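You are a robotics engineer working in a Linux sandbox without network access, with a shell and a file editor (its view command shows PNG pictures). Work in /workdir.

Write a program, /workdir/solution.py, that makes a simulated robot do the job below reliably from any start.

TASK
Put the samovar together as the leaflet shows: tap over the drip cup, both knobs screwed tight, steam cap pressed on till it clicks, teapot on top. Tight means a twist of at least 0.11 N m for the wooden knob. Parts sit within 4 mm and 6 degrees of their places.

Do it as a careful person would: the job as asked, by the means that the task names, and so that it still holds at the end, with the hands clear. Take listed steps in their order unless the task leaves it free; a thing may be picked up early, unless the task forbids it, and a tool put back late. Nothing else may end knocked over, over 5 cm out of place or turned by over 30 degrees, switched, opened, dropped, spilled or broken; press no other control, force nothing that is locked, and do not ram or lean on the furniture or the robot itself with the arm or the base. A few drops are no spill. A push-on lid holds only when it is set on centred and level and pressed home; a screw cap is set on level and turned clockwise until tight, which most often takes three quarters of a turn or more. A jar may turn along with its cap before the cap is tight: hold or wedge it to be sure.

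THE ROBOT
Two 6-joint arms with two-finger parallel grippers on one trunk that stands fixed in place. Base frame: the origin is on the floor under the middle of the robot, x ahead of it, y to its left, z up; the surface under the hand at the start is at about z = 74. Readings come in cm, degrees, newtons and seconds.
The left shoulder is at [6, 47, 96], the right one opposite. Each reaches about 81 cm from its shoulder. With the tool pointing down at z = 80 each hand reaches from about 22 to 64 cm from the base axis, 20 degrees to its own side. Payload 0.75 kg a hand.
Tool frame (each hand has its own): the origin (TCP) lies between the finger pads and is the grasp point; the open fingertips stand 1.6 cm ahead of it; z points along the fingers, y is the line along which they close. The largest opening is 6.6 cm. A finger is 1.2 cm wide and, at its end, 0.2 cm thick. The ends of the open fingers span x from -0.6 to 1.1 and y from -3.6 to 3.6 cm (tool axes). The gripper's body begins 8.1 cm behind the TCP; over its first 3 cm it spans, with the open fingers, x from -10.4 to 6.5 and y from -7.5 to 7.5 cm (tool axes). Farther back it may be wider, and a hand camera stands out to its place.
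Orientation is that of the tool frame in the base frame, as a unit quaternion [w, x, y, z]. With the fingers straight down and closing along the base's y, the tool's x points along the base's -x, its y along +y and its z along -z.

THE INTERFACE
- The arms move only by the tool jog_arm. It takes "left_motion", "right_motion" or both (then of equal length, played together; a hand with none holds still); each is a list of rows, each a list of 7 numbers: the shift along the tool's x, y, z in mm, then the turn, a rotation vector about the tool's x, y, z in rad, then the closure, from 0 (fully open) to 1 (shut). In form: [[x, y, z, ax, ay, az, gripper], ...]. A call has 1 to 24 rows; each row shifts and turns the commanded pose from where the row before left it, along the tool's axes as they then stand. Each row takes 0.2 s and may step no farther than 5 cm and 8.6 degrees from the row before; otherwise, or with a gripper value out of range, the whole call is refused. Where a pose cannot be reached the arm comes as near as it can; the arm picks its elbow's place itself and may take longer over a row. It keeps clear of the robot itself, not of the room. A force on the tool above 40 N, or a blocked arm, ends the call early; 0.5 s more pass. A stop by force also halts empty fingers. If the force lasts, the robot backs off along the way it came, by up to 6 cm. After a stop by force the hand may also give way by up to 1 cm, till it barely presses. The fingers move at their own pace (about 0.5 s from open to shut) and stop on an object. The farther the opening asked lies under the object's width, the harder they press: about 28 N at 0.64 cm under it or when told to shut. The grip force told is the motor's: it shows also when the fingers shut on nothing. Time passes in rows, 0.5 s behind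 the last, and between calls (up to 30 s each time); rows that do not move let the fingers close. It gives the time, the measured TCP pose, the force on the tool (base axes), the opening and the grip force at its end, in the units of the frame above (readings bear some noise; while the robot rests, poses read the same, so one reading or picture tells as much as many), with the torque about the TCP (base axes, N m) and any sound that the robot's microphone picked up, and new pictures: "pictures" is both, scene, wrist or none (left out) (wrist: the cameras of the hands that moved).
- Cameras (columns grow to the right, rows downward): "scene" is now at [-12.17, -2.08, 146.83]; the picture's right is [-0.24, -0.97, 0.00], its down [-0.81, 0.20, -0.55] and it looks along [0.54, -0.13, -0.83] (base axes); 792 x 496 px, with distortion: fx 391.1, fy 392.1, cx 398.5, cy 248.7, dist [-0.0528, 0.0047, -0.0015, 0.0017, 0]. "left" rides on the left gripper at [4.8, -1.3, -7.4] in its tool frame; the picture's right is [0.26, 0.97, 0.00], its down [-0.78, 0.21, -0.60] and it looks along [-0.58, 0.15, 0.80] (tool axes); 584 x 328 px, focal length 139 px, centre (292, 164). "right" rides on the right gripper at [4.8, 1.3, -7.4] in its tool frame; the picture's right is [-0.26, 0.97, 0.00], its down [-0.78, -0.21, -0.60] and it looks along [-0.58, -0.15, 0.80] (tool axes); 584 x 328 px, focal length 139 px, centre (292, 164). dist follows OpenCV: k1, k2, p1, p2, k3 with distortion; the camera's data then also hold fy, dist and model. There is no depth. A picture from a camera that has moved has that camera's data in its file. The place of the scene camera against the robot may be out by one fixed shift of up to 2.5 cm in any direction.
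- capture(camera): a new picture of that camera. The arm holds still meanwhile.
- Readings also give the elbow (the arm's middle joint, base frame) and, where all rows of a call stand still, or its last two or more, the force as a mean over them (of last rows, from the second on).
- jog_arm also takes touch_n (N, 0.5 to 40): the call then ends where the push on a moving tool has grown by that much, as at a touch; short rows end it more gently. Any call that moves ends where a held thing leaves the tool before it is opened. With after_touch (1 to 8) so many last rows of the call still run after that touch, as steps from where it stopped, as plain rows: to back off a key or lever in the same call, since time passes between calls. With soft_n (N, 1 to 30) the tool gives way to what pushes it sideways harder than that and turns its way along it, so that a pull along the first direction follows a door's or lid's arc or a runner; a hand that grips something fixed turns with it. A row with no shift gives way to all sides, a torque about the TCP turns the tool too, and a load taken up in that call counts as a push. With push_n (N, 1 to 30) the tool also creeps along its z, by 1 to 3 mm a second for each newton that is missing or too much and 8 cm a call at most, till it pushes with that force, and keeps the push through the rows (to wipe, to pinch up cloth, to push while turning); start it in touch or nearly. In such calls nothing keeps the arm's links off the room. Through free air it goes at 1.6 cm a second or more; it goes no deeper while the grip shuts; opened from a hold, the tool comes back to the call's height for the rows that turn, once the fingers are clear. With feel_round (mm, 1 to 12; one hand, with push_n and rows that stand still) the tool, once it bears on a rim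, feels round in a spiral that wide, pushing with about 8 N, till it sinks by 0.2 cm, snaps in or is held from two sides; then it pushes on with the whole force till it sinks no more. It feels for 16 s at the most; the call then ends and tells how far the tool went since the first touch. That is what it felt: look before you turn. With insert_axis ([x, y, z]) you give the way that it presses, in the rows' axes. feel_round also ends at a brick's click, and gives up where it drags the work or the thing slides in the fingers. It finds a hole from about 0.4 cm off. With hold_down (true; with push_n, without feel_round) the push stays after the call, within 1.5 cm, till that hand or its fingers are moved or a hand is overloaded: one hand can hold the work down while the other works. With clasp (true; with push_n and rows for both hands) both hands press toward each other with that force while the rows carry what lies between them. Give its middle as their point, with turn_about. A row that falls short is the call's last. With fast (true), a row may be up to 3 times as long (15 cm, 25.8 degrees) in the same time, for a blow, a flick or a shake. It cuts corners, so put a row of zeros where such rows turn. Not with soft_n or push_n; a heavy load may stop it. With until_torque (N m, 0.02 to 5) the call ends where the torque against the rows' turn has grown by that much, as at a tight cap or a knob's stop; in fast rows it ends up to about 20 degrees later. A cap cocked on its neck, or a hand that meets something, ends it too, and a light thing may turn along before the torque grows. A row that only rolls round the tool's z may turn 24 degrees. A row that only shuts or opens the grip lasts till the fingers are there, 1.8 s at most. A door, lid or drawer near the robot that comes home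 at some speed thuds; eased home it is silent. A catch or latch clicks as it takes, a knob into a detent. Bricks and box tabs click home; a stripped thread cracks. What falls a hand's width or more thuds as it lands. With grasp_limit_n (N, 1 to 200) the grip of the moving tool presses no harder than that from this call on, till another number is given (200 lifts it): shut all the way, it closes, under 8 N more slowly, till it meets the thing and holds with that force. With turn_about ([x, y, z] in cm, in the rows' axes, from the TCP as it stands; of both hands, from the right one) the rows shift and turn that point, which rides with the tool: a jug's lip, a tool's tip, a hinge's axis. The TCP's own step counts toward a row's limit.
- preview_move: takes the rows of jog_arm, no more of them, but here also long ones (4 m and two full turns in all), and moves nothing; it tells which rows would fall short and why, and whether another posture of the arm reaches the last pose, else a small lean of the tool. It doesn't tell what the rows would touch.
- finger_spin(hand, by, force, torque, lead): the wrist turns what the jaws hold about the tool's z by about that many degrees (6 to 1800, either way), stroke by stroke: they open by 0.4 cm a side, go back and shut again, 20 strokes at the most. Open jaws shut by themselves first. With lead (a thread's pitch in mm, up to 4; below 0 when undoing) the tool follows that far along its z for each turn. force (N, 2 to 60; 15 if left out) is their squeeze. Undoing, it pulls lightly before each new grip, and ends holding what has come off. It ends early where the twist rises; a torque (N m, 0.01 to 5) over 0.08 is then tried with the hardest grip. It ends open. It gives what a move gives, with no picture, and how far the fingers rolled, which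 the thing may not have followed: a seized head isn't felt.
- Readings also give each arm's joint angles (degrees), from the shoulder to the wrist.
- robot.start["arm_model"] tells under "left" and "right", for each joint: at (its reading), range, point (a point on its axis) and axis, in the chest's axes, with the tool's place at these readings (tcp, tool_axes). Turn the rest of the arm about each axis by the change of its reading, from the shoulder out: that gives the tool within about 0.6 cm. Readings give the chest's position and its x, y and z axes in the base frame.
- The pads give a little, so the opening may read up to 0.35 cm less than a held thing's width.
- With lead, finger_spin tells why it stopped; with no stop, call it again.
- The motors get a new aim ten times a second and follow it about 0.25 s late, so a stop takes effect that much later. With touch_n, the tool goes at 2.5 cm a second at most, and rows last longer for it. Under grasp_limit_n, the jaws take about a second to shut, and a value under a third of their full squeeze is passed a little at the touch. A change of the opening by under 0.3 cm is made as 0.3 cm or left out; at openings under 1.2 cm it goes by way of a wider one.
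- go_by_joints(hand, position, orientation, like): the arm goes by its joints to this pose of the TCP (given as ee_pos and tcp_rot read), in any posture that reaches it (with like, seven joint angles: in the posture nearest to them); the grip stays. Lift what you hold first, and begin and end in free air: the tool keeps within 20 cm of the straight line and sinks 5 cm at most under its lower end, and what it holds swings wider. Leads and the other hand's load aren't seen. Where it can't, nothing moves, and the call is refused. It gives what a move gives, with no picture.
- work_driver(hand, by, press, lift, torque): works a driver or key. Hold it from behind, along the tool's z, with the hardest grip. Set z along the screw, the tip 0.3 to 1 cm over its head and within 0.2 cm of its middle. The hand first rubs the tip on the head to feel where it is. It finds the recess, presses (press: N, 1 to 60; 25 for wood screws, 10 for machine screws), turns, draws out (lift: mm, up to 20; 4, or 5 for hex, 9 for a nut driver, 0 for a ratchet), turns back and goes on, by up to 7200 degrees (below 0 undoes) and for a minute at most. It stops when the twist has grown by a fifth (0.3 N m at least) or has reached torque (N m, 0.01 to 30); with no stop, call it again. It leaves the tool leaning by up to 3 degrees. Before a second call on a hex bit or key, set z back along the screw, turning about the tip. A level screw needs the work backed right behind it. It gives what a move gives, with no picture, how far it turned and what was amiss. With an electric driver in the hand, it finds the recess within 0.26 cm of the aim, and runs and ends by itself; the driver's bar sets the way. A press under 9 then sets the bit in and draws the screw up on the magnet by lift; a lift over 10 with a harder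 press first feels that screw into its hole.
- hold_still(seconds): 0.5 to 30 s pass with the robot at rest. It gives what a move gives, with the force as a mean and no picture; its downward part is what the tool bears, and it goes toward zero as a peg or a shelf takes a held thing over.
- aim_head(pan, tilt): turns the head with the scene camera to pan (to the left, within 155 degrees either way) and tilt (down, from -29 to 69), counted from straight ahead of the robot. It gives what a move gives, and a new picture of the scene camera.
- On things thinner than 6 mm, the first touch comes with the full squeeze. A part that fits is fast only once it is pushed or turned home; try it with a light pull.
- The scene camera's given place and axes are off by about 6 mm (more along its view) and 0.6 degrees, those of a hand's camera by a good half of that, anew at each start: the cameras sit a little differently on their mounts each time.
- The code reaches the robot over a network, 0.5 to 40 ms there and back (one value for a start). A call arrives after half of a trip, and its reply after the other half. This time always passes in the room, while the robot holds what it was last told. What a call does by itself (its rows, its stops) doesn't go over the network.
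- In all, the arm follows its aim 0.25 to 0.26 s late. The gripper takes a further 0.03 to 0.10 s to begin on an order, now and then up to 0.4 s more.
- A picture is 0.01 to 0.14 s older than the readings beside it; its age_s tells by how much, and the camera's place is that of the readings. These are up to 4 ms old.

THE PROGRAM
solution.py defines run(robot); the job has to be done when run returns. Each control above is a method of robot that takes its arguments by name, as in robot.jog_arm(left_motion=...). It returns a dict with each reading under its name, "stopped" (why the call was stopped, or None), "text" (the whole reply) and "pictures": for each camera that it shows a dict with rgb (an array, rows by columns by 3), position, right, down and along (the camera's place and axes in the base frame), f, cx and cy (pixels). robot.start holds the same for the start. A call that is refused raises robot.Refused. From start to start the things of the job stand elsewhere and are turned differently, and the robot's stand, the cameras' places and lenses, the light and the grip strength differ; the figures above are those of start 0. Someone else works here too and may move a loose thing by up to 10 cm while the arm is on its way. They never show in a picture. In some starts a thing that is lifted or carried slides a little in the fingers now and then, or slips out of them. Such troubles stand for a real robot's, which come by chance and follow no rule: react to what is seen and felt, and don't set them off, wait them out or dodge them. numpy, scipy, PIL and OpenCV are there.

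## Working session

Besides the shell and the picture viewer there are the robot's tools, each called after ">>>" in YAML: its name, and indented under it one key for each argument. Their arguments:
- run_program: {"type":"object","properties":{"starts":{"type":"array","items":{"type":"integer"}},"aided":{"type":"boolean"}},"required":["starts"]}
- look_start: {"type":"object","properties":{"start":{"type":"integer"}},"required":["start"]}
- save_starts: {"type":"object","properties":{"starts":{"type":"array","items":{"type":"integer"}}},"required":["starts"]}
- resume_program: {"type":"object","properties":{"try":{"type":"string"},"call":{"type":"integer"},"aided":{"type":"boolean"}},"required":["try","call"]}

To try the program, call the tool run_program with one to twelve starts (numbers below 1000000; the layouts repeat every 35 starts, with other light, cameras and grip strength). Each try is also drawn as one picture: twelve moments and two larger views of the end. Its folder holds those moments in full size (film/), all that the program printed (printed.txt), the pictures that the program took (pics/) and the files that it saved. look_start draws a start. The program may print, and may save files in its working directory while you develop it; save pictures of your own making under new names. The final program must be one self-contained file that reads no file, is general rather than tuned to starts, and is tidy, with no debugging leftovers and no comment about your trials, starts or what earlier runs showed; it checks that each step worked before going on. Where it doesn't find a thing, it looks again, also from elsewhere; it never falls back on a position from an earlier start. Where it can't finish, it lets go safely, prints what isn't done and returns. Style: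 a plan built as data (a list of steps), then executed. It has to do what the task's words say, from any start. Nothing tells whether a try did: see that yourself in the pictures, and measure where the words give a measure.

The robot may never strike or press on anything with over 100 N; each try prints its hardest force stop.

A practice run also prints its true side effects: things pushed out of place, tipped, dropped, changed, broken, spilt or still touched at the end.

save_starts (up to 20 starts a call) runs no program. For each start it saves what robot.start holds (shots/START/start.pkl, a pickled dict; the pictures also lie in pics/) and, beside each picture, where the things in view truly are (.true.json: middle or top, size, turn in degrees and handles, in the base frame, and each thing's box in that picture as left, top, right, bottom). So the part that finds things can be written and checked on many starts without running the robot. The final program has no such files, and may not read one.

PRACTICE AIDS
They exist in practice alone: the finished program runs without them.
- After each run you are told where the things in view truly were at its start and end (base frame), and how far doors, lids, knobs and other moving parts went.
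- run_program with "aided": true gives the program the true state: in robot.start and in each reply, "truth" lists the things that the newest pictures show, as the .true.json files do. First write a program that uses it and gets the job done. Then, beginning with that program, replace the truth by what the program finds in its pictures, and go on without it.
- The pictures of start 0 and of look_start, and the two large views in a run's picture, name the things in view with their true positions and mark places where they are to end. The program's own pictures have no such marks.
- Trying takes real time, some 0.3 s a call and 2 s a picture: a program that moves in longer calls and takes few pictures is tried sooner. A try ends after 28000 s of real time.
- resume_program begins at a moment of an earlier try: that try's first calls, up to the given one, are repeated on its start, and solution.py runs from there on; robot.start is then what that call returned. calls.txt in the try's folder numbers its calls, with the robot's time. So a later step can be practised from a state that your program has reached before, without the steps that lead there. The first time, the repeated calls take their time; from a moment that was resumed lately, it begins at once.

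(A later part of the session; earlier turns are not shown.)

```bash
cd /workdir/dev; cat src/00_head.py src/10_geometry.py src/20_kinematics.py
```

```text
import itertools
from collections import namedtuple

import cv2
import numpy as np
from numpy.linalg import inv, norm
from scipy.spatial.transform import Rotation


# ---------------------------------------------------------------- geometry
# Lengths are in cm. A pose is a 4 x 4 matrix; most helpers also take stacks of them.

X, Y, Z = np.eye(3)


def turn(axis, degrees):
    """The pose that turns about an axis through the origin."""
    degrees = np.asarray(degrees, float)
    vectors = np.radians(degrees).reshape(-1, 1) * axis
    out = np.tile(np.eye(4), (len(vectors), 1, 1))
    out[:, :3, :3] = Rotation.from_rotvec(vectors).as_matrix()
    return out.reshape(degrees.shape + (4, 4))


def shift(*vector):
    out = np.eye(4)
    out[:3, 3] = np.hstack(vector)
    return out


def apply(pose, points):
    return points @ np.swapaxes(pose[..., :3, :3], -1, -2) + pose[..., None, :3, 3]


def nudge(pose, step):
    """Shift a pose by step[:3] and turn it about its origin by step[3:] (rad), in base axes."""
    out = pose.copy()
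    out[:3, :3] = Rotation.from_rotvec(step[3:]).as_matrix() @ pose[:3, :3]
    out[:3, 3] += step[:3]
    return out


def between(start, end):
    """The step that nudges start to end."""
    spin = Rotation.from_matrix(end[:3, :3] @ start[:3, :3].T).as_rotvec()
    return np.r_[end[:3, 3] - start[:3, 3], spin]


def unit(vectors):
    return vectors / np.maximum(norm(vectors, axis=-1, keepdims=True), 1e-9)


def wrap(degrees):
    return (degrees + 180) % 360 - 180


def heading(vector):
    return np.degrees(np.arctan2(vector[..., 1], vector[..., 0]))


def lean(pose):
    """Degrees between a pose's z and the vertical."""
    return np.degrees(np.arccos(np.clip(pose[2, 2], -1, 1)))


def spread(across, up, tilt, yaw):
    """The covariance of a nudge, from its standard deviations in cm and degrees."""
    return np.diag(np.r_[across, across, up, np.radians([tilt, tilt, yaw])] ** 2)


def raised(poses, height):
    return shift(0, 0, height) @ poses
# ---------------------------------------------------------------- kinematics
# Joint angles are in degrees, counted alike for both arms.

HANDS = ('left', 'right')
SHOULDERS = {'left': np.array([6, 47, 96.]), 'right': np.array([6, -47, 96.])}
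READING_SIGNS = {'left': np.array([-1, 1, 1, -1, 1, -1]), 'right': np.ones(6)}
JOINT_AXES = np.array([Z, Y, Y, Z, Y, Z])
UPPER_ARM, FOREARM, HAND_LENGTH = np.array([5.955, 0, 30]), 30, 19.97
LINKS = [shift(0, 0, 0), shift(0, 0, 0), shift(UPPER_ARM), shift(0, 0, FOREARM), shift(0, 0, 0), shift(0, 0, 0)]
LOWEST, HIGHEST = np.array([-100, -70, 22, -100, 12, -165]), np.array([100, 66, 165, 100, 120, 165])
JOINT_SWEEP = np.array([.9, .9, .7, .3, .35, .15])  # cm of the hand for a degree
DOWN = np.diag([-1., 1, -1, 1])


def chain(hand, joints):
    """The frames of the six joints and of the tool."""
    frames = [shift(SHOULDERS[hand])]
    for k, (link, axis) in enumerate(zip(LINKS, JOINT_AXES)):
        frames.append(frames[-1] @ link @ turn(axis, joints[..., k]))
    return frames[1:] + [frames[-1] @ shift(0, 0, HAND_LENGTH)]


def jacobian(frames):
    """The tool's nudge for one degree of each joint."""
    axes = np.array([frame[:3, :3] @ axis for frame, axis in zip(frames, JOINT_AXES)])
    levers = frames[-1][:3, 3] - np.array([frame[:3, 3] for frame in frames[:6]])
    return np.radians(np.hstack([np.cross(axes, levers), axes]).T)


def solve(hand, tools):
    """Joint angles for tool poses, elbow up; a pose out of reach gets a straight arm."""
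    wrist = tools[..., :3, 3] - HAND_LENGTH * tools[..., :3, 2] - SHOULDERS[hand]
    upper, crook = norm(UPPER_ARM), np.arctan2(UPPER_ARM[0], UPPER_ARM[2])
    bend = np.arccos(np.clip(((wrist ** 2).sum(-1) - upper ** 2 - FOREARM ** 2) / (2 * upper * FOREARM), -1, 1))
    pitch = (np.arctan2(norm(wrist[..., :2], axis=-1), wrist[..., 2]) - crook
             - np.arctan2(FOREARM * np.sin(bend), upper + FOREARM * np.cos(bend)))
    waist, shoulder, elbow = heading(wrist), np.degrees(pitch), np.degrees(bend + crook)
    rest = turn(Y, -shoulder - elbow) @ turn(Z, -waist) @ tools
    return np.stack([waist, shoulder, elbow, heading(rest[..., :2, 2]), np.degrees(np.arccos(np.clip(rest[..., 2, 2], -1, 1))),
                     heading(rest[..., 2, :2] * [-1, 1])], -1)


def torques(hand, joints, load):
    """What the arm's weight and a load (N) at the tool put on each joint, in N m."""
    frames = chain(hand, joints)
    weights = [(2, 8.85), (3, 7.65), (6, 2.45 + load)]
    return np.stack([sum(weight * np.cross(frames[at][..., :3, 3] - frames[k][..., :3, 3], frames[k][..., :3, :3] @ axis)[..., 2]
                         for at, weight in weights if at > k) for k, axis in enumerate(JOINT_AXES)], -1) / 100


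def leeway(joints):
    """Degrees to the nearest limit of the working range."""
    return np.minimum(joints - LOWEST, HIGHEST - joints).min(-1)


def read_pose(reply, hand):
    pose = shift(reply[hand + '_ee_pos'])
    pose[:3, :3] = Rotation.from_quat(np.roll(reply[hand + '_tcp_rot'], -1)).as_matrix()
    return pose


def read_joints(reply, hand):
    """The joint readings, made finer by the tool's pose, which is told with more digits."""
    joints = np.delete(reply[hand + '_joint angles'], 2) * READING_SIGNS[hand]
    frames, weights = chain(hand, joints), np.array([200, 200, 200, 1500, 1500, 1500])
    slopes = jacobian(frames) * weights[:, None]
    miss = between(frames[-1], read_pose(reply, hand)) * weights
    return joints + np.linalg.solve(slopes.T @ slopes + 900 * np.eye(6), slopes.T @ miss)
```

```bash
cd /workdir/dev; cat src/30_marks.py src/40_vision.py src/50_parts.py src/55_hand.py
```

```text
# ---------------------------------------------------------------- marks
# A mark is a run of points on a part's edge. Each row holds a point, the edge's direction, the way
# outward across it, the side from which it shows, and the tint in which the inside exceeds the outside.

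BRIGHT, DARK, WARM, COOL, LINE, GLINT = range(6)
TINTS = np.array([[.4, .4, .2], [-.2, -.6, -.2], [.9, -.4, -.5], [-.9, .4, .5], [.4, .4, .2], [-.3, -.3, -.4]])


def mark(points, along, outward, facing, tint):
    columns = [np.broadcast_to(column, points.shape) for column in (points, along, outward, facing)]
    return np.hstack(columns + [np.full((len(points), 1), tint)])


def ring(radius, z, tint, side=0, at=(0, 0)):
    """A level circle, seen all round (side 0) or only on its near (1) or far (-1) side."""
    angles = np.linspace(0, 2 * np.pi, int(16 + 10 * radius), endpoint=False)
    out = np.c_[np.cos(angles), np.sin(angles), 0 * angles]
    return mark(out * radius + [*at, z], np.cross(Z, out), out, side * out if side else Z, tint)


def line(start, end, outward, tint, facing=(0, 0, 0), pitch=.4):
    start, end = np.array(start, float), np.array(end, float)
    count = int(np.ceil(norm(end - start) / pitch)) + 1
    points = np.linspace(start, end, count + 2)[1:-1]
    return mark(points, unit(end - start), np.array(outward, float), np.array(facing, float), tint)


def outline(profile, tint, eye, frame=np.eye(4), ends=True):
    """The outline of a body turned from (radius, z) points, rising, about the z of frame."""
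    eye = apply(inv(frame), eye[None])[0]
    rows, faces = [np.zeros((0, 13))], [(0, -1)]
    for (r0, z0), (r1, z1) in zip(profile, profile[1:]):
        flare = (r1 - r0) / (z1 - z0)
        faces.append((1, -flare))
        cosine = (r0 + flare * (eye[2] - z0)) / max(np.hypot(*eye[:2]), 1e-6)
        if abs(cosine) < .97:
            for angle in np.arctan2(eye[1], eye[0]) + np.array([1, -1]) * np.arccos(cosine):
                out = np.array([np.cos(angle), np.sin(angle), 0])
                rows.append(line(out * r0 + Z * z0, out * r1 + Z * z1, out - flare * Z, tint, pitch=.2 + r0 / 12))
    faces.append((0, 1))
    for (radius, z), below, above in list(zip(profile, faces, faces[1:]))[slice(None) if ends else slice(1, -1)]:
        if below[0] * above[1] > below[1] * above[0]:
            edge = ring(radius, z, tint)
            normals = [unit(edge[:, 6:9] * out + Z * up) for out, up in (below, above)]
            shown = [((eye - edge[:, :3]) * normal).sum(1) > 0 for normal in normals]
            edge[:, 6:9], edge[:, 9:12] = normals[0] + normals[1], 0
            rows.append(edge[shown[0] != shown[1]])
    rows = np.vstack(rows)
    rows[:, :12] = (rows[:, :12].reshape(-1, 3) @ frame[:3, :3].T).reshape(-1, 12)
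    rows[:, :3] += frame[:3, 3]
    return rows


def rod(start, end, radius, tint, eye):
    """The two flanks of a round rod."""
    start, end = np.array(start, float), np.array(end, float)
    side = unit(np.cross(end - start, eye - start))
    return np.vstack([line(start + radius * out, end + radius * out, out, tint) for out in (side, -side)])


def hidden(points, eye, drums):
    """Which points lie behind or in upright drums (x, y, radius, bottom, top) as seen from eye."""
    out = np.zeros(len(points), bool)
    ray = eye - points
    rise = np.where(abs(ray[:, 2]) < 1e-6, 1e-6, ray[:, 2])
    flat = np.maximum((ray[:, :2] ** 2).sum(1), 1e-9)
    for x, y, radius, bottom, top in drums:
        cuts = (np.array([[bottom], [top]]) - points[:, 2]) / rise
        first, last = np.maximum(cuts.min(0), 0), np.minimum(cuts.max(0), 1)
        offset = points[:, :2] - (x, y)
        nearest = np.clip(-(offset * ray[:, :2]).sum(1) / flat, first, np.maximum(first, last))
        out |= (first < last) & (norm(offset + nearest[:, None] * ray[:, :2], axis=1) < radius)
    return out
# ---------------------------------------------------------------- vision

class Picture:
    """A camera's picture with the camera's pose (x right, y down, z along)."""

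    def __init__(self, data, pose=None):
        self.rgb = np.asarray(data['rgb'], np.float32)
        self.focal = np.array([data['f'], data.get('fy', data['f'])])
        self.centre = np.array([data['cx'], data['cy']], float)
        self.dist = np.array(data.get('dist', np.zeros(5)), float)
        if pose is None:
            pose = np.eye(4)
            pose[:3, :3] = Rotation.from_matrix(np.c_[data['right'], data['down'], data['along']]).as_matrix()
            pose[:3, 3] = data['position']
        self.pose = pose
        self.free = np.ones(self.rgb.shape[:2], np.uint8)
        self.blurred = {}

    def project(self, points):
        local = (points - self.pose[:3, 3]) @ self.pose[:3, :3]
        flat = local[..., :2] / np.maximum(local[..., 2:], .05)
        if self.dist.any():
            k1, k2, p1, p2, k3 = self.dist
            x, y = np.moveaxis(np.clip(flat, -2, 2), -1, 0)
            square = x * x + y * y
            gain = 1 + square * (k1 + square * (k2 + square * k3))
            flat = np.stack([x * gain + 2 * p1 * x * y + p2 * (square + 2 * x * x),
                             y * gain + 2 * p2 * x * y + p1 * (square + 2 * y * y)], -1)
        return flat * self.focal + self.centre - .5

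    def on_level(self, pixels, z):
        """Where the rays through pixels meet the level z."""
        pixels = np.asarray(pixels, float).reshape(-1, 1, 2)
        flat = cv2.undistortPoints((pixels + .5 - self.centre) / self.focal, np.eye(3), self.dist)[:, 0]
        rays = np.c_[flat, np.ones(len(flat))] @ self.pose[:3, :3].T
        return self.pose[:3, 3] + rays * (z - self.pose[2, 3]) / np.minimum(rays[:, 2:], -1e-3)

    def sees(self, pixels):
        height, width = self.free.shape
        column, row = np.moveaxis(np.rint(np.clip(pixels, -9, 9999)).astype(int), -1, 0)
        inside = (column > 1) & (column < width - 2) & (row > 1) & (row < height - 2)
        return inside & (self.free[row * inside, column * inside] > 0)

    def colours(self, pixels, blur):
        if blur not in self.blurred:
            self.blurred[blur] = cv2.GaussianBlur(self.rgb, (0, 0), blur)
        grid = pixels.reshape(-1, pixels.shape[-2], 2).astype(np.float32)
        pieces = [cv2.remap(self.blurred[blur], grid[i:i + 30000], None, cv2.INTER_LINEAR,
                            borderMode=cv2.BORDER_REPLICATE) for i in range(0, len(grid), 30000)]
        return np.vstack(pieces).reshape(pixels.shape[:-1] + (3,))

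    def response(self, pixels, normals, tints, blur):
        """How strongly the picture shows each mark at pixels (mark, trial, 2)."""
        reach = normals[:, None] * max(blur, .9)
        weights = TINTS[tints][:, None]
        inner, outer = ((self.colours(pixels + sign * reach, blur) * weights).sum(-1) for sign in (-1, 1))
        out = inner - outer
        thin = tints >= LINE
        if thin.any():
            inner, middle, outer = ((self.colours(pixels[thin] + k * reach[thin], blur) * weights[thin]).sum(-1)
                                    for k in (-1.7, 0, 1.7))
            out[thin] = (inner + outer - 2 * middle - .5 * abs(inner - outer)) * blur * 1.5
        return out


def placed_marks(picture, shape, pose, screens=()):
    """A shape's marks that should show: base points, pixels, outward normals in the picture and tints."""
    eye = apply(inv(pose), picture.pose[None, :3, 3])[0]
    marks = shape.marks(eye)
    marks = marks[((eye - marks[:, :3]) * marks[:, 9:12]).sum(1) >= 0]
    marks = marks[~hidden(marks[:, :3], eye, shape.opaque)]
    points = apply(pose, marks[:, :3])
    pixels = picture.project(points)
    keep = picture.sees(pixels)
    for other, other_pose in screens:
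        back = inv(other_pose)
        keep &= ~hidden(apply(back, points), apply(back, picture.pose[None, :3, 3])[0], other.screen)
    marks, points, pixels = marks[keep], points[keep], pixels[keep]
    along, outward = (picture.project(points + .02 * marks[:, k:k + 3] @ pose[:3, :3].T) - pixels for k in (3, 6))
    normals = unit(along[:, ::-1] * [1, -1])
    normals *= np.where((normals * outward).sum(1) < 0, -1, 1)[:, None]
    return points, pixels, normals, marks[:, 12].astype(int)


def edge_offsets(picture, pixels, normals, tints, reach, blur):
    """How far along its normal each mark's edge lies, in pixels, and how plain it is (0 to 1)."""
    trials = np.arange(-reach - .5, reach + .6, .5)
    strength = picture.response(pixels[:, None] + normals[:, None] * trials[:, None], normals, tints, blur)
    peak = (strength[:, 1:-1] >= strength[:, :-2]) & (strength[:, 1:-1] > strength[:, 2:])
    merit = np.where(peak, strength[:, 1:-1], 0) * np.exp(-(trials[1:-1] / reach) ** 2)
    best = merit.argmax(1) + 1
    before, top, after = (strength[np.arange(len(best)), best + k] for k in (-1, 0, 1))
    offsets = trials[best] + .25 * np.clip((before - after) / np.minimum(before - 2 * top + after, -1e-6), -2, 2)
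    return offsets, np.clip((top - 3) / 9, 0, 1) * (merit.max(1) > 0)


def pixel_slopes(picture, points, normals, origin):
    """How each mark moves along its normal for a nudge of the part about origin."""
    pixels = picture.project(points)
    slopes = np.stack([((picture.project(points + .01 * axis) - pixels) * normals).sum(1) / .01
                       for axis in np.eye(3)], 1)
    return np.hstack([slopes, np.cross(points - origin, slopes)])


def refine(picture, shape, pose, prior, doubt, screens=(), rounds=((5, 1.5), (3, 1.), (2, .7), (1.5, .7), (1.5, .7))):
    """Fit a shape to the picture's edges, starting at pose and held by a prior with covariance doubt.

    Returns the pose, the picture's information about it, the share of marks found and their number.
    """
    stiffness = inv(doubt)
    for reach, blur in rounds:
        points, pixels, normals, tints = placed_marks(picture, shape, pose, screens)
        if len(points) < 8:
            return pose, np.zeros((6, 6)), 0., 0
        offsets, plain = edge_offsets(picture, pixels, normals, tints, reach, blur)
        slopes = pixel_slopes(picture, points, normals, pose[:3, 3])
        pull, step, misses = between(pose, prior), np.zeros(6), offsets * .4
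        for _ in range(5):
            weights = plain / (1 + (misses / (.3 * reach)) ** 2) ** 2 / (.5 + .1 * reach ** 2)
            information = slopes.T * weights @ slopes
            step = np.linalg.solve(information + stiffness, slopes.T * weights @ offsets + stiffness @ pull)
            misses = offsets - slopes @ step
        pose = nudge(pose, step)
    found = plain * np.exp(-(misses / .8) ** 2)
    return pose, information, found.mean(), len(points)


def search(picture, shape, guess, span, yaws=(0,), screens=(), depths=(-.9, 0, .9), count=5):
    """The best few poses of a shape among shifts across the view within span of guess, turns and depths."""
    sight = guess[:3, 3] + shape.height * guess[:3, 2] - picture.pose[:3, 3]
    pitch = 1.6 * norm(sight) / picture.focal[0]
    steps = np.arange(-np.ceil(span / pitch), np.ceil(span / pitch) + 1) * pitch
    across = unit(np.cross(picture.pose[:3, 1], sight))
    shifts = (steps[:, None, None] * across + steps[:, None] * np.cross(unit(sight), across)).reshape(-1, 3)
    found = []
    for yaw, depth in itertools.product(yaws, depths):
        pose = nudge(guess, np.r_[depth * unit(sight), 0, 0, np.radians(yaw)])
        points, _, normals, tints = placed_marks(picture, shape, pose, screens)
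        if len(points) < 8:
            continue
        pick = slice(None, None, len(points) // 120 + 1)
        pixels = picture.project(points[pick, None] + shifts)
        merit = np.tanh(picture.response(pixels, normals[pick], tints[pick], 1.5) / 20) * picture.sees(pixels)
        merit = merit.mean(0).reshape(len(steps), -1).astype(np.float32)
        peaks = np.flatnonzero(merit == cv2.dilate(merit, np.ones((5, 5))))
        found += [(merit.flat[k], shift(shifts[k]) @ pose) for k in peaks[np.argsort(-merit.flat[peaks])[:3]]]
    return [pose for _, pose in sorted(found, key=lambda item: -item[0])[:count]]
# ---------------------------------------------------------------- parts
# A part's origin is the middle of its underside. The tap, the drip cup and the steam nipple lie toward -y.

STUDS = [(6.2, 0), (-6.2, 0)]
NIPPLE = (0, -5.8)
SOCKET = (0, -12.25)


class Shape:
    """What a part looks like (marks, opaque drums) and what room it takes (solid drums, with a bore)."""

    def __init__(self, height, edges, solid, opaque=(), outlines=lambda eye: [], screen=None):
        self.height = height
        self.edges = edges
        self.outlines = outlines
        self.opaque = opaque
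        self.solid = np.array([(*drum, -9)[:6] for drum in solid], float)
        self.screen = screen or [(x, y, radius + .1, low, high) for x, y, radius, low, high, _ in self.solid]
        self.radius = (np.hypot(*self.solid[:, :2].T) + self.solid[:, 2]).max()

    def marks(self, eye):
        return np.vstack(self.edges + self.outlines(eye))


def plate_edges():
    sides = [turn(Z, angle)[:3, :3] for angle in (0, 90, 180, 270)]
    return ([line(side @ [-6, 6, 1.68], side @ [6, 6, 1.68], side @ Y, WARM) for side in sides[:2] + sides[3:]]
            + [line([s * 2.4, -6, 1.68], [s * 6, -6, 1.68], -Y, WARM) for s in (1, -1)]
            + [line([s * 2.04, -7, 1.32], [s * 2.04, -12.5, 1.32], s * X, WARM) for s in (1, -1)])


def key_outline(eye):
    bow = [(.8, 3.05), (1.6, 4.33), (1.46, 5.64), (0, 6.3)]
    rows = [outline([(.45, 0), (.6, 2.4), (.9, 2.45), (.9, 2.75)], WARM, eye)]
    for side, face, ((x0, z0), (x1, z1)) in itertools.product((1, -1), (Y, -Y), zip(bow, bow[1:])):
        start, end = np.array([side * x0, 0, z0]) + .27 * face, np.array([side * x1, 0, z1]) + .27 * face
        rim = unit(np.array([side * (z1 - z0), 0, x0 - x1]))
        if (eye - start) @ rim * ((eye - start) @ face) < 0:
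            rows.append(line(start, end, rim + face, WARM, pitch=.25))
    return rows


def teapot_outline(eye):
    body = [(2.6, .3), (3.1, 1.2), (4.02, 2.4), (4.4, 3.7), (4.29, 5), (3.69, 6.1), (2.7, 7.)]
    rods = [((4.7, 3.6), (5.9, 4.4), .65), ((6.5, 5.6), (7.2, 7.2), .42), ((-4.2, 6.), (-5.8, 6.3), .38),
            ((-6.6, 4.2), (-6.8, 5.4), .38)]
    return [outline(body, BRIGHT, eye, ends=False)] + [rod([x0, 0, z0], [x1, 0, z1], radius, BRIGHT, eye)
                                                        for (x0, z0), (x1, z1), radius in rods]


FOOT = Shape(
    6.2, plate_edges() + [ring(4.25, 6.2, WARM, -1), ring(4.2, 6.2, BRIGHT, 1), ring(3.6, 6.2, DARK),
                          ring(2.66, 3.02, WARM, at=(0, -15.15))],
    [(0, 0, 4.25, 3.8, 6.2, 3.55), (0, 0, 4.25, 1.7, 3.8, 2.8), (0, 0, 6.3, 0, 1.7), (0, -8, 2.4, .8, 1.4),
     (0, -11.5, 2.4, .8, 1.4), (0, -15.15, 2.7, 0, 3.1)] + [(x, y, 2.2, 0, 1.7) for x in (-4.4, 4.4) for y in (-4.4, 4.4)],
    opaque=[(0, 0, 3.4, 1.8, 6.1), (0, 0, 4.1, 1.8, 5.5), (0, -15.15, 2.3, 1.5, 2.8)])
PAN = Shape(
    2., [ring(2.6, 2, BRIGHT), ring(2.39, 2, DARK), ring(.53, 2, BRIGHT)],
    [(0, 0, 2.6, 0, 2, 2.35), (0, 0, 2.6, 0, .25), (0, 0, .55, 0, 2)], screen=[(0, 0, 2.7, 0, 2)])
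GRATE = Shape(
    2.8, [ring(3.35, .3, DARK, -1), ring(3.35, 0, DARK, 1)],
    [(0, 0, 3.35, 0, .35), (0, 0, .6, 0, 2.8)], opaque=[(0, 0, .7, 0, 2.8)])
URN = Shape(
    17.8, [ring(8.05, 12.96, WARM, -1), ring(7.45, 12.96, DARK), ring(2.47, 17.8, BRIGHT), ring(2.1, 17.8, DARK),
           ring(1.16, 6.5, WARM, at=SOCKET), ring(.67, 6.5, DARK, at=SOCKET)],
    [(0, 0, 8.4, 4, 13), (0, 0, 6.8, 1.5, 4), (0, 0, 3.4, 0, 1.5), (0, 0, 2.4, 13, 17.8, 2.1), (0, -9.5, 1.2, 4, 5.6),
     (*SOCKET, 1.15, 3.5, 6.5), (0, -14.4, 1, 2, 5.5)]
    + [(s * x, y, 1.3, 7.5, top) for s in (1, -1) for x, top in ((9.4, 9.5), (11.3, 11.4)) for y in (-2.2, 0, 2.2)],
    opaque=[(0, 0, 2.05, 3, 17.7), (0, 0, 7.3, 2, 12.8), (0, 0, 8., 5, 11.5)],
    outlines=lambda eye: [rod([s * 11.63, -2.2, 10.47], [s * 11.63, 2.2, 10.47], .87, WARM, eye) for s in (1, -1)])
KEY = Shape(
    6.3, [], [(0, 0, .6, 0, 2.4), (0, 0, .9, 2.4, 2.8)] + [(x, 0, .35, 3 + abs(x), 6.3 - abs(x) / 2) for x in np.arange(-1.25, 1.3, .5)],
    opaque=[(0, 0, .8, 2.5, 2.7)], outlines=key_outline, screen=[(0, 0, .9, 0, 3), (0, 0, 1.6, 3, 6.3)])
LID = Shape(
    3.4, [ring(8.1, .9, WARM), ring(7.56, 1, LINE), ring(3.97, 1, LINE), ring(2.55, 3.4, DARK), ring(.27, 1.84, DARK, at=NIPPLE)],
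    [(0, 0, 8.1, 0, 1, 2.55), (0, 0, 2.95, 1, 3.4, 2.55), (*NIPPLE, .5, 1, 1.9)] + [(*at, .3, 1, 1.7) for at in STUDS],
    opaque=[(0, 0, 2.45, 1, 3.3), (0, 0, 2.9, 1.1, 2.9)],
    outlines=lambda eye: [outline([(.29, 1.), (.29, 1.67)], COOL, eye, shift(at, 0)) for at in STUDS])
KNOB = Shape(
    3.6, [], [(0, 0, 1.05, 0, 1.3), (0, 0, 1.25, 1.3, 3.6)], opaque=[(0, 0, .95, .05, 1.6), (0, 0, 1.18, 1.65, 3.05)],
    outlines=lambda eye: [outline([(1.03, 0), (1.02, 1.15), (1.25, 1.6), (1.26, 3.05), (.68, 3.6)], WARM, eye)])
CAP = Shape(
    2.1, [ring(.95, 1.59, BRIGHT, 1)], [(0, 0, .95, 0, 2.1)],
    outlines=lambda eye: [outline([(.92, 0), (.95, 1.59), (.43, 2.1)], WARM, eye)])
CROWN = Shape(
    4.5, [ring(4.25, 4.5, WARM), ring(2.57, 3.19, DARK)],
    [(0, 0, 4.25, 3.2, 4.5, 4.05), (0, 0, 4.25, 2.8, 3.2, 2.55), (0, 0, 2.9, 0, 2.8, 2.55)],
    screen=[(0, 0, 4.35, 2.8, 4.5), (0, 0, 3, 0, 2.8)])
TEAPOT = Shape(
    7.9, [ring(2.65, 7.9, BRIGHT, -1), ring(2.24, 7.9, DARK)],
    [(0, 0, 4.4, 2, 5.4), (0, 0, 3.4, 0, 2), (0, 0, 3.7, 5.4, 6.3), (0, 0, 2.7, 6.3, 7.9, 2.24), (5.3, 0, 1, 2.5, 4.5),
     (7, 0, 1.2, 4, 7.4), (-4.6, 0, .9, 2.4, 6.7), (-6.2, 0, 1, 2.8, 6.7)],
    opaque=[(0, 0, 2.15, 1, 7.7), (0, 0, 4., 2.5, 5.2)], outlines=teapot_outline)
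TEAPOT_LID = Shape(
    3.3, [ring(2.8, .7, BRIGHT, -1), ring(2.8, .6, BRIGHT, 1), ring(2.59, .87, LINE, 1)],
    [(0, 0, 2.1, 0, .6), (0, 0, 2.8, .6, 1), (0, 0, 1.8, 1, 1.5), (0, 0, .78, 1.5, 3.3)], opaque=[(0, 0, .8, 1.5, 3.3)])
BLOCK = Shape(
    2.2, [line(side @ [-a, b, 2.2], side @ [a, b, 2.2], side @ Y, WARM, -side @ Y)
          for side, a, b in [(turn(Z, angle)[:3, :3], *((3, 2), (2, 3))[angle // 90 % 2]) for angle in (0, 90, 180, 270)]],
    [(x, 0, 2.5, 0, 2.2) for x in (-1.3, 1.3)])
# ---------------------------------------------------------------- the hand
# A finger's y is counted from its pad.

TABLE, WIDEST = 74., 6.6
PAD = np.array([.15, 0, .8])
FINGER_SECTIONS = [(1.45, -.35, .7, .3), (1., -.5, .8, .5), (.4, -.75, .95, .75), (-.4, -1, 1.15, 1.1),
                   (-1.5, -1.4, 1.4, 1.5), (-2.9, -1.9, 1.7, 2), (-4.7, -2.6, 2.7, 2.6), (-6.8, -2.6, 2.6, 2.6)]
FINGER_HULLS = [[(x, y, z) for z, xs, ys in part for x in xs for y in ys] for part in (
    [(1.65, (-.35, .7), (0, .3)), (-3.6, (-2.2, 1.85), (.4, 2.2))],
    [(-3.6, (-2.2, 1.85), (.4, 2.2)), (-4.6, (-2.7, 2.8), (.5, 2.7)), (-7, (-2.8, 2.6), (.5, 2.7))])]


def finger_shape(hand):
    """The edges that the open fingers show to their hand's camera."""
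    edges = []
    for side in (1, -1):
        lines = [((-.42, .07, 1.3), (-2.64, .67, -5), (-1, -1, 0)), ((.71, .43, 1.45), (1.25, 1.33, -.9), (1, 1, .5))]
        if side == (1 if hand == 'left' else -1):
            lines.append(((.4, -.02, 1.58), (-.25, .03, 1.68), (0, -1, 1)))
        for start, end, outward in np.array(lines):
            start, end = (np.array([start, end]) + Y * WIDEST / 2) * [1, side, 1]
            edges.append(line(start, end, outward * [1, side, 1], DARK, pitch=.15))
    return Shape(0, edges, [(0, 0, 0, 0, 0)])


def hand_balls(opening):
    """Balls (x, y, z, radius) in the tool's frame that cover the fingers and the gripper."""
    balls = [(x, side * (opening + thick) / 2, z, thick / 2) for z, back, front, thick in FINGER_SECTIONS
             for x in np.linspace(back + thick / 2, front - thick / 2, 3) for side in (1, -1)]
    balls += [(x, y, -10, 2.4) for x in (-8.5, -5.3, -2, 1.3, 4.6) for y in (-5.8, -2, 2, 5.8)]
    return np.array(balls + [(4.8, 0, -8.2, 2.6), (0, 0, -14, 5), (0, 0, -19, 5)])


def arm_balls(hand, joints, balls):
    """Middles and radii of the balls that ride on the tool and of those that cover the forearm."""
    frames = chain(hand, joints)
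    forearm = apply(frames[2], np.outer(np.linspace(0, FOREARM, 7), Z))
    return np.concatenate([apply(frames[-1], balls[:, :3]), forearm], -2), np.r_[balls[:, 3], [5] * 7]
```

```bash
cd /workdir/dev; cat src/60_belief.py src/65_room.py src/70_arm.py
```

```text
# ---------------------------------------------------------------- belief

# An arm's flaws: lasting and passing joint errors (degrees), give under its own weight and
# under a newton of load, and errors of its mount and links.
FLAWS = np.r_[1, 1, 1, 1.8, 1.8, 2.2, .12, .12, .12, .2, .2, .2, .1, .1, .4, .015, .02, .08, .12, .12, .12, .15, .12, .12]
LASTING, PASSING, GIVE, BUILD = slice(0, 6), slice(6, 12), slice(12, 18), slice(18, 24)


class Belief:
    """A Kalman filter over the arms' flaws and the poses of things, each of which may ride on another."""

    def __init__(self):
        self.doubt = np.zeros((0, 0))
        self.slots, self.parents, self.offsets, self.joints = {}, {}, {}, {}
        self.flaws = {hand: np.zeros(len(FLAWS)) for hand in HANDS}
        self.loads = dict.fromkeys(HANDS, 0.)
        for hand in HANDS:
            self.reserve(hand, np.diag(FLAWS ** 2))

    def reserve(self, name, doubt):
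        if name not in self.slots:
            self.slots[name] = slice(len(self.doubt), len(self.doubt) + len(doubt))
            self.doubt = np.pad(self.doubt, (0, len(doubt)))
        slot = self.slots[name]
        self.doubt[slot] = self.doubt[:, slot] = 0
        self.doubt[slot, slot] = doubt

    def enter(self, name, offset, doubt, parent=None):
        self.reserve(name, doubt)
        self.parents[name], self.offsets[name] = parent, offset

    def loosen(self, name, doubt):
        self.doubt[self.slots[name], self.slots[name]] += doubt

    def read(self, hand, joints):
        """Take new joint readings; the passing errors fade with the way gone."""
        way = abs(joints - self.joints.get(hand, joints))
        kept = np.exp(-(way + way.mean()) / 25)
        rows = np.arange(len(self.doubt))[self.slots[hand]][PASSING]
        self.doubt[rows] *= kept[:, None]
        self.doubt[:, rows] *= kept
        self.doubt[rows, rows] += (1 - kept ** 2) * FLAWS[PASSING] ** 2
        self.flaws[hand][PASSING] *= kept
        self.joints[hand] = joints

    def tool(self, hand, joints):
        """The true pose of the tool at these readings, and its nudge for each flaw."""
        flaws = self.flaws[hand]
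        frames = chain(hand, joints + flaws[LASTING] + flaws[PASSING])
        turns, lever = jacobian(frames), frames[-1][:3, 3] - SHOULDERS[hand]
        give = (turns * -turns[2] / [1, .3, .3, 1, .15, 1])[:, [1, 2, 4]]
        give = np.hstack([give, give * self.loads[hand]])
        build = np.zeros((6, 6))
        build[:3] = np.c_[np.eye(3), np.radians(np.cross(X, lever)), frames[1][:3, 2], frames[2][:3, 2]]
        build[3, 3] = np.radians(1)
        return nudge(frames[-1], give @ flaws[GIVE] + build @ flaws[BUILD]), np.hstack([turns, turns, give, build])

    def readings_for(self, hand, tool):
        """The joint readings at which the tool truly has this pose."""
        errors, wanted = self.flaws[hand][LASTING] + self.flaws[hand][PASSING], tool
        for _ in range(3):
            joints = solve(hand, wanted) - errors
            wanted = nudge(chain(hand, joints + errors)[-1], between(self.tool(hand, joints)[0], tool))
        return joints

    def pose(self, name):
        if name is None:
            return np.eye(4)
        if name in HANDS:
            return self.tool(name, self.joints[name])[0]
        return self.pose(self.parents[name]) @ self.offsets[name]

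    def slopes(self, name, origin):
        """How the state's errors move a thing, as a nudge about origin."""
        if name is None:
            return np.zeros((6, len(self.doubt)))
        if name in HANDS:
            out, (pose, own) = self.slopes(None, origin), self.tool(name, self.joints[name])
        else:
            parent = self.pose(self.parents[name])
            out, pose = self.slopes(self.parents[name], origin), parent @ self.offsets[name]
            own = np.kron(np.eye(2), parent[:3, :3])
        out[:, self.slots[name]] += np.vstack([own[:3] + np.cross(own[3:].T, origin - pose[:3, 3]).T, own[3:]])
        return out

    def relation(self, name, other):
        """The slopes of a thing's pose against another's, and its doubt."""
        origin = self.pose(name)[:3, 3]
        slopes = self.slopes(name, origin) - self.slopes(other, origin)
        return slopes, slopes @ self.doubt @ slopes.T

    def hang(self, name, parent):
        """Let a thing ride on another from now on."""
        frame, change = self.pose(parent), np.eye(len(self.doubt))
        change[self.slots[name]] = np.kron(np.eye(2), frame[:3, :3].T) @ self.relation(name, parent)[0]
        self.doubt = change @ self.doubt @ change.T
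        self.offsets[name], self.parents[name] = inv(frame) @ self.pose(name), parent

    def learn(self, name, other, information, pull):
        """Take a measurement of a thing against another, as its information and that times the nudge found."""
        slopes, doubt = self.relation(name, other)
        gain = self.doubt @ slopes.T @ inv(np.eye(6) + information @ doubt)
        self.doubt = self.doubt - gain @ information @ slopes @ self.doubt
        self.doubt = (self.doubt + self.doubt.T) / 2
        change = gain @ pull
        for hand in HANDS:
            self.flaws[hand] += change[self.slots[hand]]
        for thing, offset in self.offsets.items():
            self.offsets[thing] = nudge(offset, change[self.slots[thing]])

    def pin(self, name, other, pose, doubt):
        """Take it as known, within doubt, that a thing has this pose while the other is where it is believed."""
        self.learn(name, other, inv(doubt), inv(doubt) @ between(self.pose(name), pose))
# ---------------------------------------------------------------- room

PLATFORM_FRONT, PLATFORM_TOP = 19., 84.


def shape_gaps(shape, points):
    """Distances from points in a shape's own frame to its solid."""
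    x, y, radius, bottom, top, bore = shape.solid.T
    reach = np.hypot(points[..., :1] - x, points[..., 1:2] - y)
    out = np.maximum(reach - radius, bore - reach)
    up = np.maximum(points[..., 2:] - top, bottom - points[..., 2:])
    return np.where((out > 0) & (up > 0), np.hypot(out, up), np.maximum(out, up)).min(-1)


def shape_balls(shape):
    """Balls on the rims and walls of a shape's drums."""
    return np.array([(x + (radius - .2) * np.cos(angle), y + (radius - .2) * np.sin(angle), z, .2)
                     for x, y, radius, bottom, top, _ in shape.solid
                     for angle in np.linspace(0, 2 * np.pi, int(3 + 2.5 * radius), endpoint=False)
                     for z in np.linspace(bottom + .2, top - .2, int(1.7 + (top - bottom) / 3))])


def clearance(points, radii, things, fixtures=True, enough=4.):
    """The least gap from each set of balls to things (shape, pose) and to the table and the robot's platform."""
    gaps = np.full(points.shape[:-1], 99.)
    if fixtures:
        ahead, above = points[..., 0] - PLATFORM_FRONT, points[..., 2] - PLATFORM_TOP
        gaps = np.minimum(points[..., 2] - TABLE, np.maximum(ahead, above))
    for shape, pose in things:
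        middle = pose[:3, 3] + pose[:3, 2] * shape.height / 2
        near = norm(points - middle, axis=-1) < np.hypot(shape.radius, shape.height / 2) + radii + enough
        if near.any():
            gaps[near] = np.minimum(gaps[near], shape_gaps(shape, apply(inv(pose), points[near])))
    return np.minimum((gaps - radii).min(-1), enough)


def find_path(hand, start, goal, balls, things):
    """Joint corners from start to goal that keep the arm, and the balls on its tool, clear of things."""
    def room(joints):
        return clearance(*arm_balls(hand, joints, balls), things)

    def lifted(joints):
        tool = chain(hand, joints)[-1]
        inward = unit((SHOULDERS[hand] - tool[:3, 3]) * [1, 1, 0])
        tools = [shift(inward * back + Z * up) @ tool for up in (0, 4, 8, 13, 19, 26) for back in (0, 4, 10, 18)]
        return [corner for corner in solve(hand, np.array(tools[1:])) if leeway(corner) > -3]

    def shortfall(a, b):
        key = a.tobytes() + b.tobytes()
        if key not in known:
            joints = np.linspace(a, b, int(abs((b - a) * JOINT_SWEEP).sum() / 1.5) + 2)
            tools = chain(hand, joints)[-1][:, :3, 3]
            needed = np.min([gap + .3 * norm(tools - end, axis=1) for gap, end in ends] + [[2.5] * len(tools)], 0)
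            known[key] = max((needed - room(joints)).max(), 0)
        return known[key]

    known = {}
    ends = [(min(room(joints), 2.5) - .3, chain(hand, joints)[-1][:3, 3]) for joints in (start, goal)]
    paths = [[start] + first + second + [goal] for first in [[]] + [[corner] for corner in lifted(start)]
             for second in [[]] + [[corner] for corner in lifted(goal)]]
    paths.sort(key=lambda path: norm(np.diff(path, axis=0) * JOINT_SWEEP, axis=1).sum() + 3 * len(path))
    best, least = None, .7
    for path in paths:
        legs = [(path[0], path[1]), (path[-2], path[-1])] + list(zip(path[1:-2], path[2:-1]))
        if all(shortfall(*leg) < least for leg in legs):
            best, least = path, max(shortfall(*leg) for leg in legs)
            if least == 0:
                break
    return best
# ---------------------------------------------------------------- arm

SAG = np.array([0, -.1, -.5, -.1, .17, 0])  # degrees by which each joint rests off its aim
FRICTION = np.array([.15, .23, .3, .2, .15, .2])  # degrees by which it trails its aim
SAG_PER_TORQUE = np.array([0, .19, .29, .5, .3, 0])
FRICTION_PER_TORQUE = np.array([0, .09, .02, 0, 0, 0])
JUMP = np.array([.07, .1, .12, .16, .14, .12])  # scatter of the place where a joint sticks again


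class Trouble(Exception):
    """Something went wrong that a new try may mend."""


class Arm:
    """Moves one arm, making up for the sag and the friction of its joints."""

    def __init__(self, hand, call, belief):
        self.hand, self.call, self.belief = hand, call, belief
        self.lags = np.array([SAG - FRICTION, SAG + FRICTION])
        self.closure = self.load = 0.
        self.lose_aim()

    @property
    def joints(self):
        return self.belief.joints[self.hand]

    @property
    def tool(self):
        return self.belief.pose(self.hand)

    def aims_for(self, wanted, ways=0):
        """The aims that bring the joints to these readings from the sides given, or hold them there."""
        strain = torques(self.hand, wanted, self.load)
        friction = np.diff(self.lags, axis=0)[0] / 2 + FRICTION_PER_TORQUE * abs(strain)
        return wanted - self.lags.mean(0) - SAG_PER_TORQUE * strain + ways * friction

    def lose_aim(self):
        """After a stop or a built-in routine the commanded pose is known only roughly."""
        self.aim, self.adrift = self.joints, True

    def jump(self, joints):
        """Command these joints outright; only for free air."""
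        tool = chain(self.hand, joints)[-1]
        self.call('go_by_joints', hand=self.hand, position=tool[:3, 3].tolist(),
                  orientation=np.roll(Rotation.from_matrix(tool[:3, :3]).as_quat(), 1).tolist(),
                  like=np.insert(joints * READING_SIGNS[self.hand], 2, 0).tolist())
        self.aim, self.adrift = joints, False

    def send(self, aims, may_stop=False, **options):
        """Play one row for each set of joint aims."""
        tools = chain(self.hand, np.vstack([self.aim, aims]))[-1]
        steps = inv(tools[:-1]) @ tools[1:]
        rows = np.c_[steps[:, :3, 3] * 10, Rotation.from_matrix(steps[:, :3, :3]).as_rotvec(), [self.closure] * len(steps)]
        reply = self.call('jog_arm', **{self.hand + '_motion': rows.tolist()}, **options)
        self.aim = aims[-1]
        if reply['stopped']:
            self.lose_aim()
            if not may_stop:
                raise Trouble(f"the {self.hand} arm was stopped: {reply['stopped']}")
        return reply

    def follow(self, wanted, moving=None, free=True):
        """Pass through these joint readings, a row each. In free air the lags are learnt from the outcome."""
        steps = np.diff(np.vstack([self.joints, wanted]), axis=0)
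        way = abs(steps).sum(0)
        ways = np.sign(steps) * (way > .1 if moving is None else moving)
        aims = self.aims_for(wanted, ways)
        self.send(np.vstack([aims, aims[-1]]))
        if free:
            miss = np.clip(self.joints - wanted[-1], -2, 2) * .7
            self.lags += miss * np.array([ways[-1] > 0, ways[-1] < 0]) + miss * (way > 3) * np.array([ways[-1] < 0, ways[-1] > 0])
            band = np.clip(np.diff(self.lags, axis=0)[0] / 2, .3 * FRICTION, 2 * FRICTION + .3)
            self.lags = np.where(ways[-1] > 0, self.lags[0] + band, self.lags[1] - band) + np.array([-band, band])

    def travel(self, corners):
        """Go through joint corners, easing in and out of each stretch."""
        if self.adrift:
            self.jump(self.aim)
        for corner in corners:
            tools = chain(self.hand, np.linspace(self.joints, corner, 9))[-1]
            steps = np.array([between(a, b) for a, b in zip(tools, tools[1:])])
            rows = int(12 * max(norm(steps[:, :3], axis=1).max() / 3.6, norm(steps[:, 3:], axis=1).max() / .12)) + 2
            pieces = rows // 24 + 1
            for end in np.linspace(self.joints, corner, pieces + 1)[1:]:
                self.follow(self.joints + np.outer(eased(min(rows // pieces + 1, 23)), end - self.joints))

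    def glide(self, tool, pace=.8, free=True):
        """Go straight to a true pose nearby, by about pace cm a row."""
        start, step = self.tool, between(self.tool, tool)
        rows = min(int(max(norm(step[:3]), 15 * norm(step[3:])) / pace) + 1, 23)
        wanted = np.array([self.belief.readings_for(self.hand, nudge(start, step * share)) for share in eased(rows)])
        if abs(np.diff(np.vstack([self.joints, wanted]), axis=0)).max() > 12:
            raise Trouble('a straight move would swing the arm')
        self.follow(wanted, free=free)

    def settle(self, tool, point=(0, 0, 0), across=.08, up=.15, tries=12):
        """Inch on till a point of the tool's frame lies where this pose puts it, stirring few joints each time."""
        weights = 1 / np.r_[across, across, up, np.radians([.7] * 3)]
        for _ in range(tries):
            miss = between(self.tool @ shift(point), tool @ shift(point)) * weights
            if max(norm(miss[:2]), abs(miss[2]), norm(miss[3:])) < 1:
                return True
            slopes = self.belief.slopes(self.hand, (self.tool @ shift(point))[:3, 3])
            slopes = slopes[:, self.belief.slots[self.hand]][:, LASTING] * weights[:, None]
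            choices = []
            for moving in np.array(list(itertools.product((0, 1), repeat=6))[1:]):
                used = slopes * moving
                change = np.linalg.solve(used.T @ used + .3 * np.eye(6), used.T @ miss)
                choices.append((norm(used @ change - miss) ** 2 + .5 * norm(used * JUMP) ** 2, change, moving))
            _, change, moving = min(choices, key=lambda choice: choice[0])
            before = self.joints  #dev
            self.follow(self.joints[None] + change, moving)
            say('      inch', miss / weights * [1, 1, 1, 57, 57, 57], 'want', change, 'got', self.joints - before)  #dev
        return False

    def before_dip(self, tool, height):
        """The pose about so high over this one from which a dip leads to it."""
        slopes = jacobian(chain(self.hand, solve(self.hand, tool)))[:, 1]
        return nudge(tool, slopes * height / slopes[2])

    def dip(self, drop, resistance=6.):
        """Sink by the shoulder alone, which strays least. False: the hand met resistance (N) before that."""
        start, aim = self.tool[2, 3], self.aims_for(self.joints, np.eye(6)[1])
        degrees = -1 / jacobian(chain(self.hand, self.joints))[2, 1]
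        asked, forces, behind = 0., [], []
        while start - self.tool[2, 3] < drop:
            asked += .2
            aims = np.array([aim + np.eye(6)[1] * asked * degrees] * 3)
            forces.append(self.send(aims)[self.hand + '_mean force'][2])
            behind.append(asked - start + self.tool[2, 3])
            say(f'      dip {asked:.1f} {start - self.tool[2, 3]:.2f} F {forces[-1]}')  #dev
            if len(forces) > 2 and forces[-1] - np.median(forces[:-2]) > resistance and behind[-1] > behind[-3] + .2 or behind[-1] > 1.6:
                return False
        return True

    def bear(self, load, joints=None):
        """Change smoothly to bearing this load, where the arm is or at the given readings."""
        self.load = load
        aim = self.aims_for(self.joints if joints is None else joints)
        rows = min(int(norm((aim - self.aim) * JOINT_SWEEP) / .7) + 1, 22)
        self.send(np.vstack([np.linspace(self.aim, aim, rows + 1)[1:], aim, aim]))

    def set_fingers(self, opening, **options):
        """Open or shut the fingers; returns the opening that they reach."""
        self.closure = float(np.clip(1 - opening / WIDEST, 0, 1))
        return self.send(np.array([self.aim] * 3), **options)[self.hand + '_width']


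def eased(count):
    shares = np.arange(1, count + 1) / count
    return shares * shares * (3 - 2 * shares)
```

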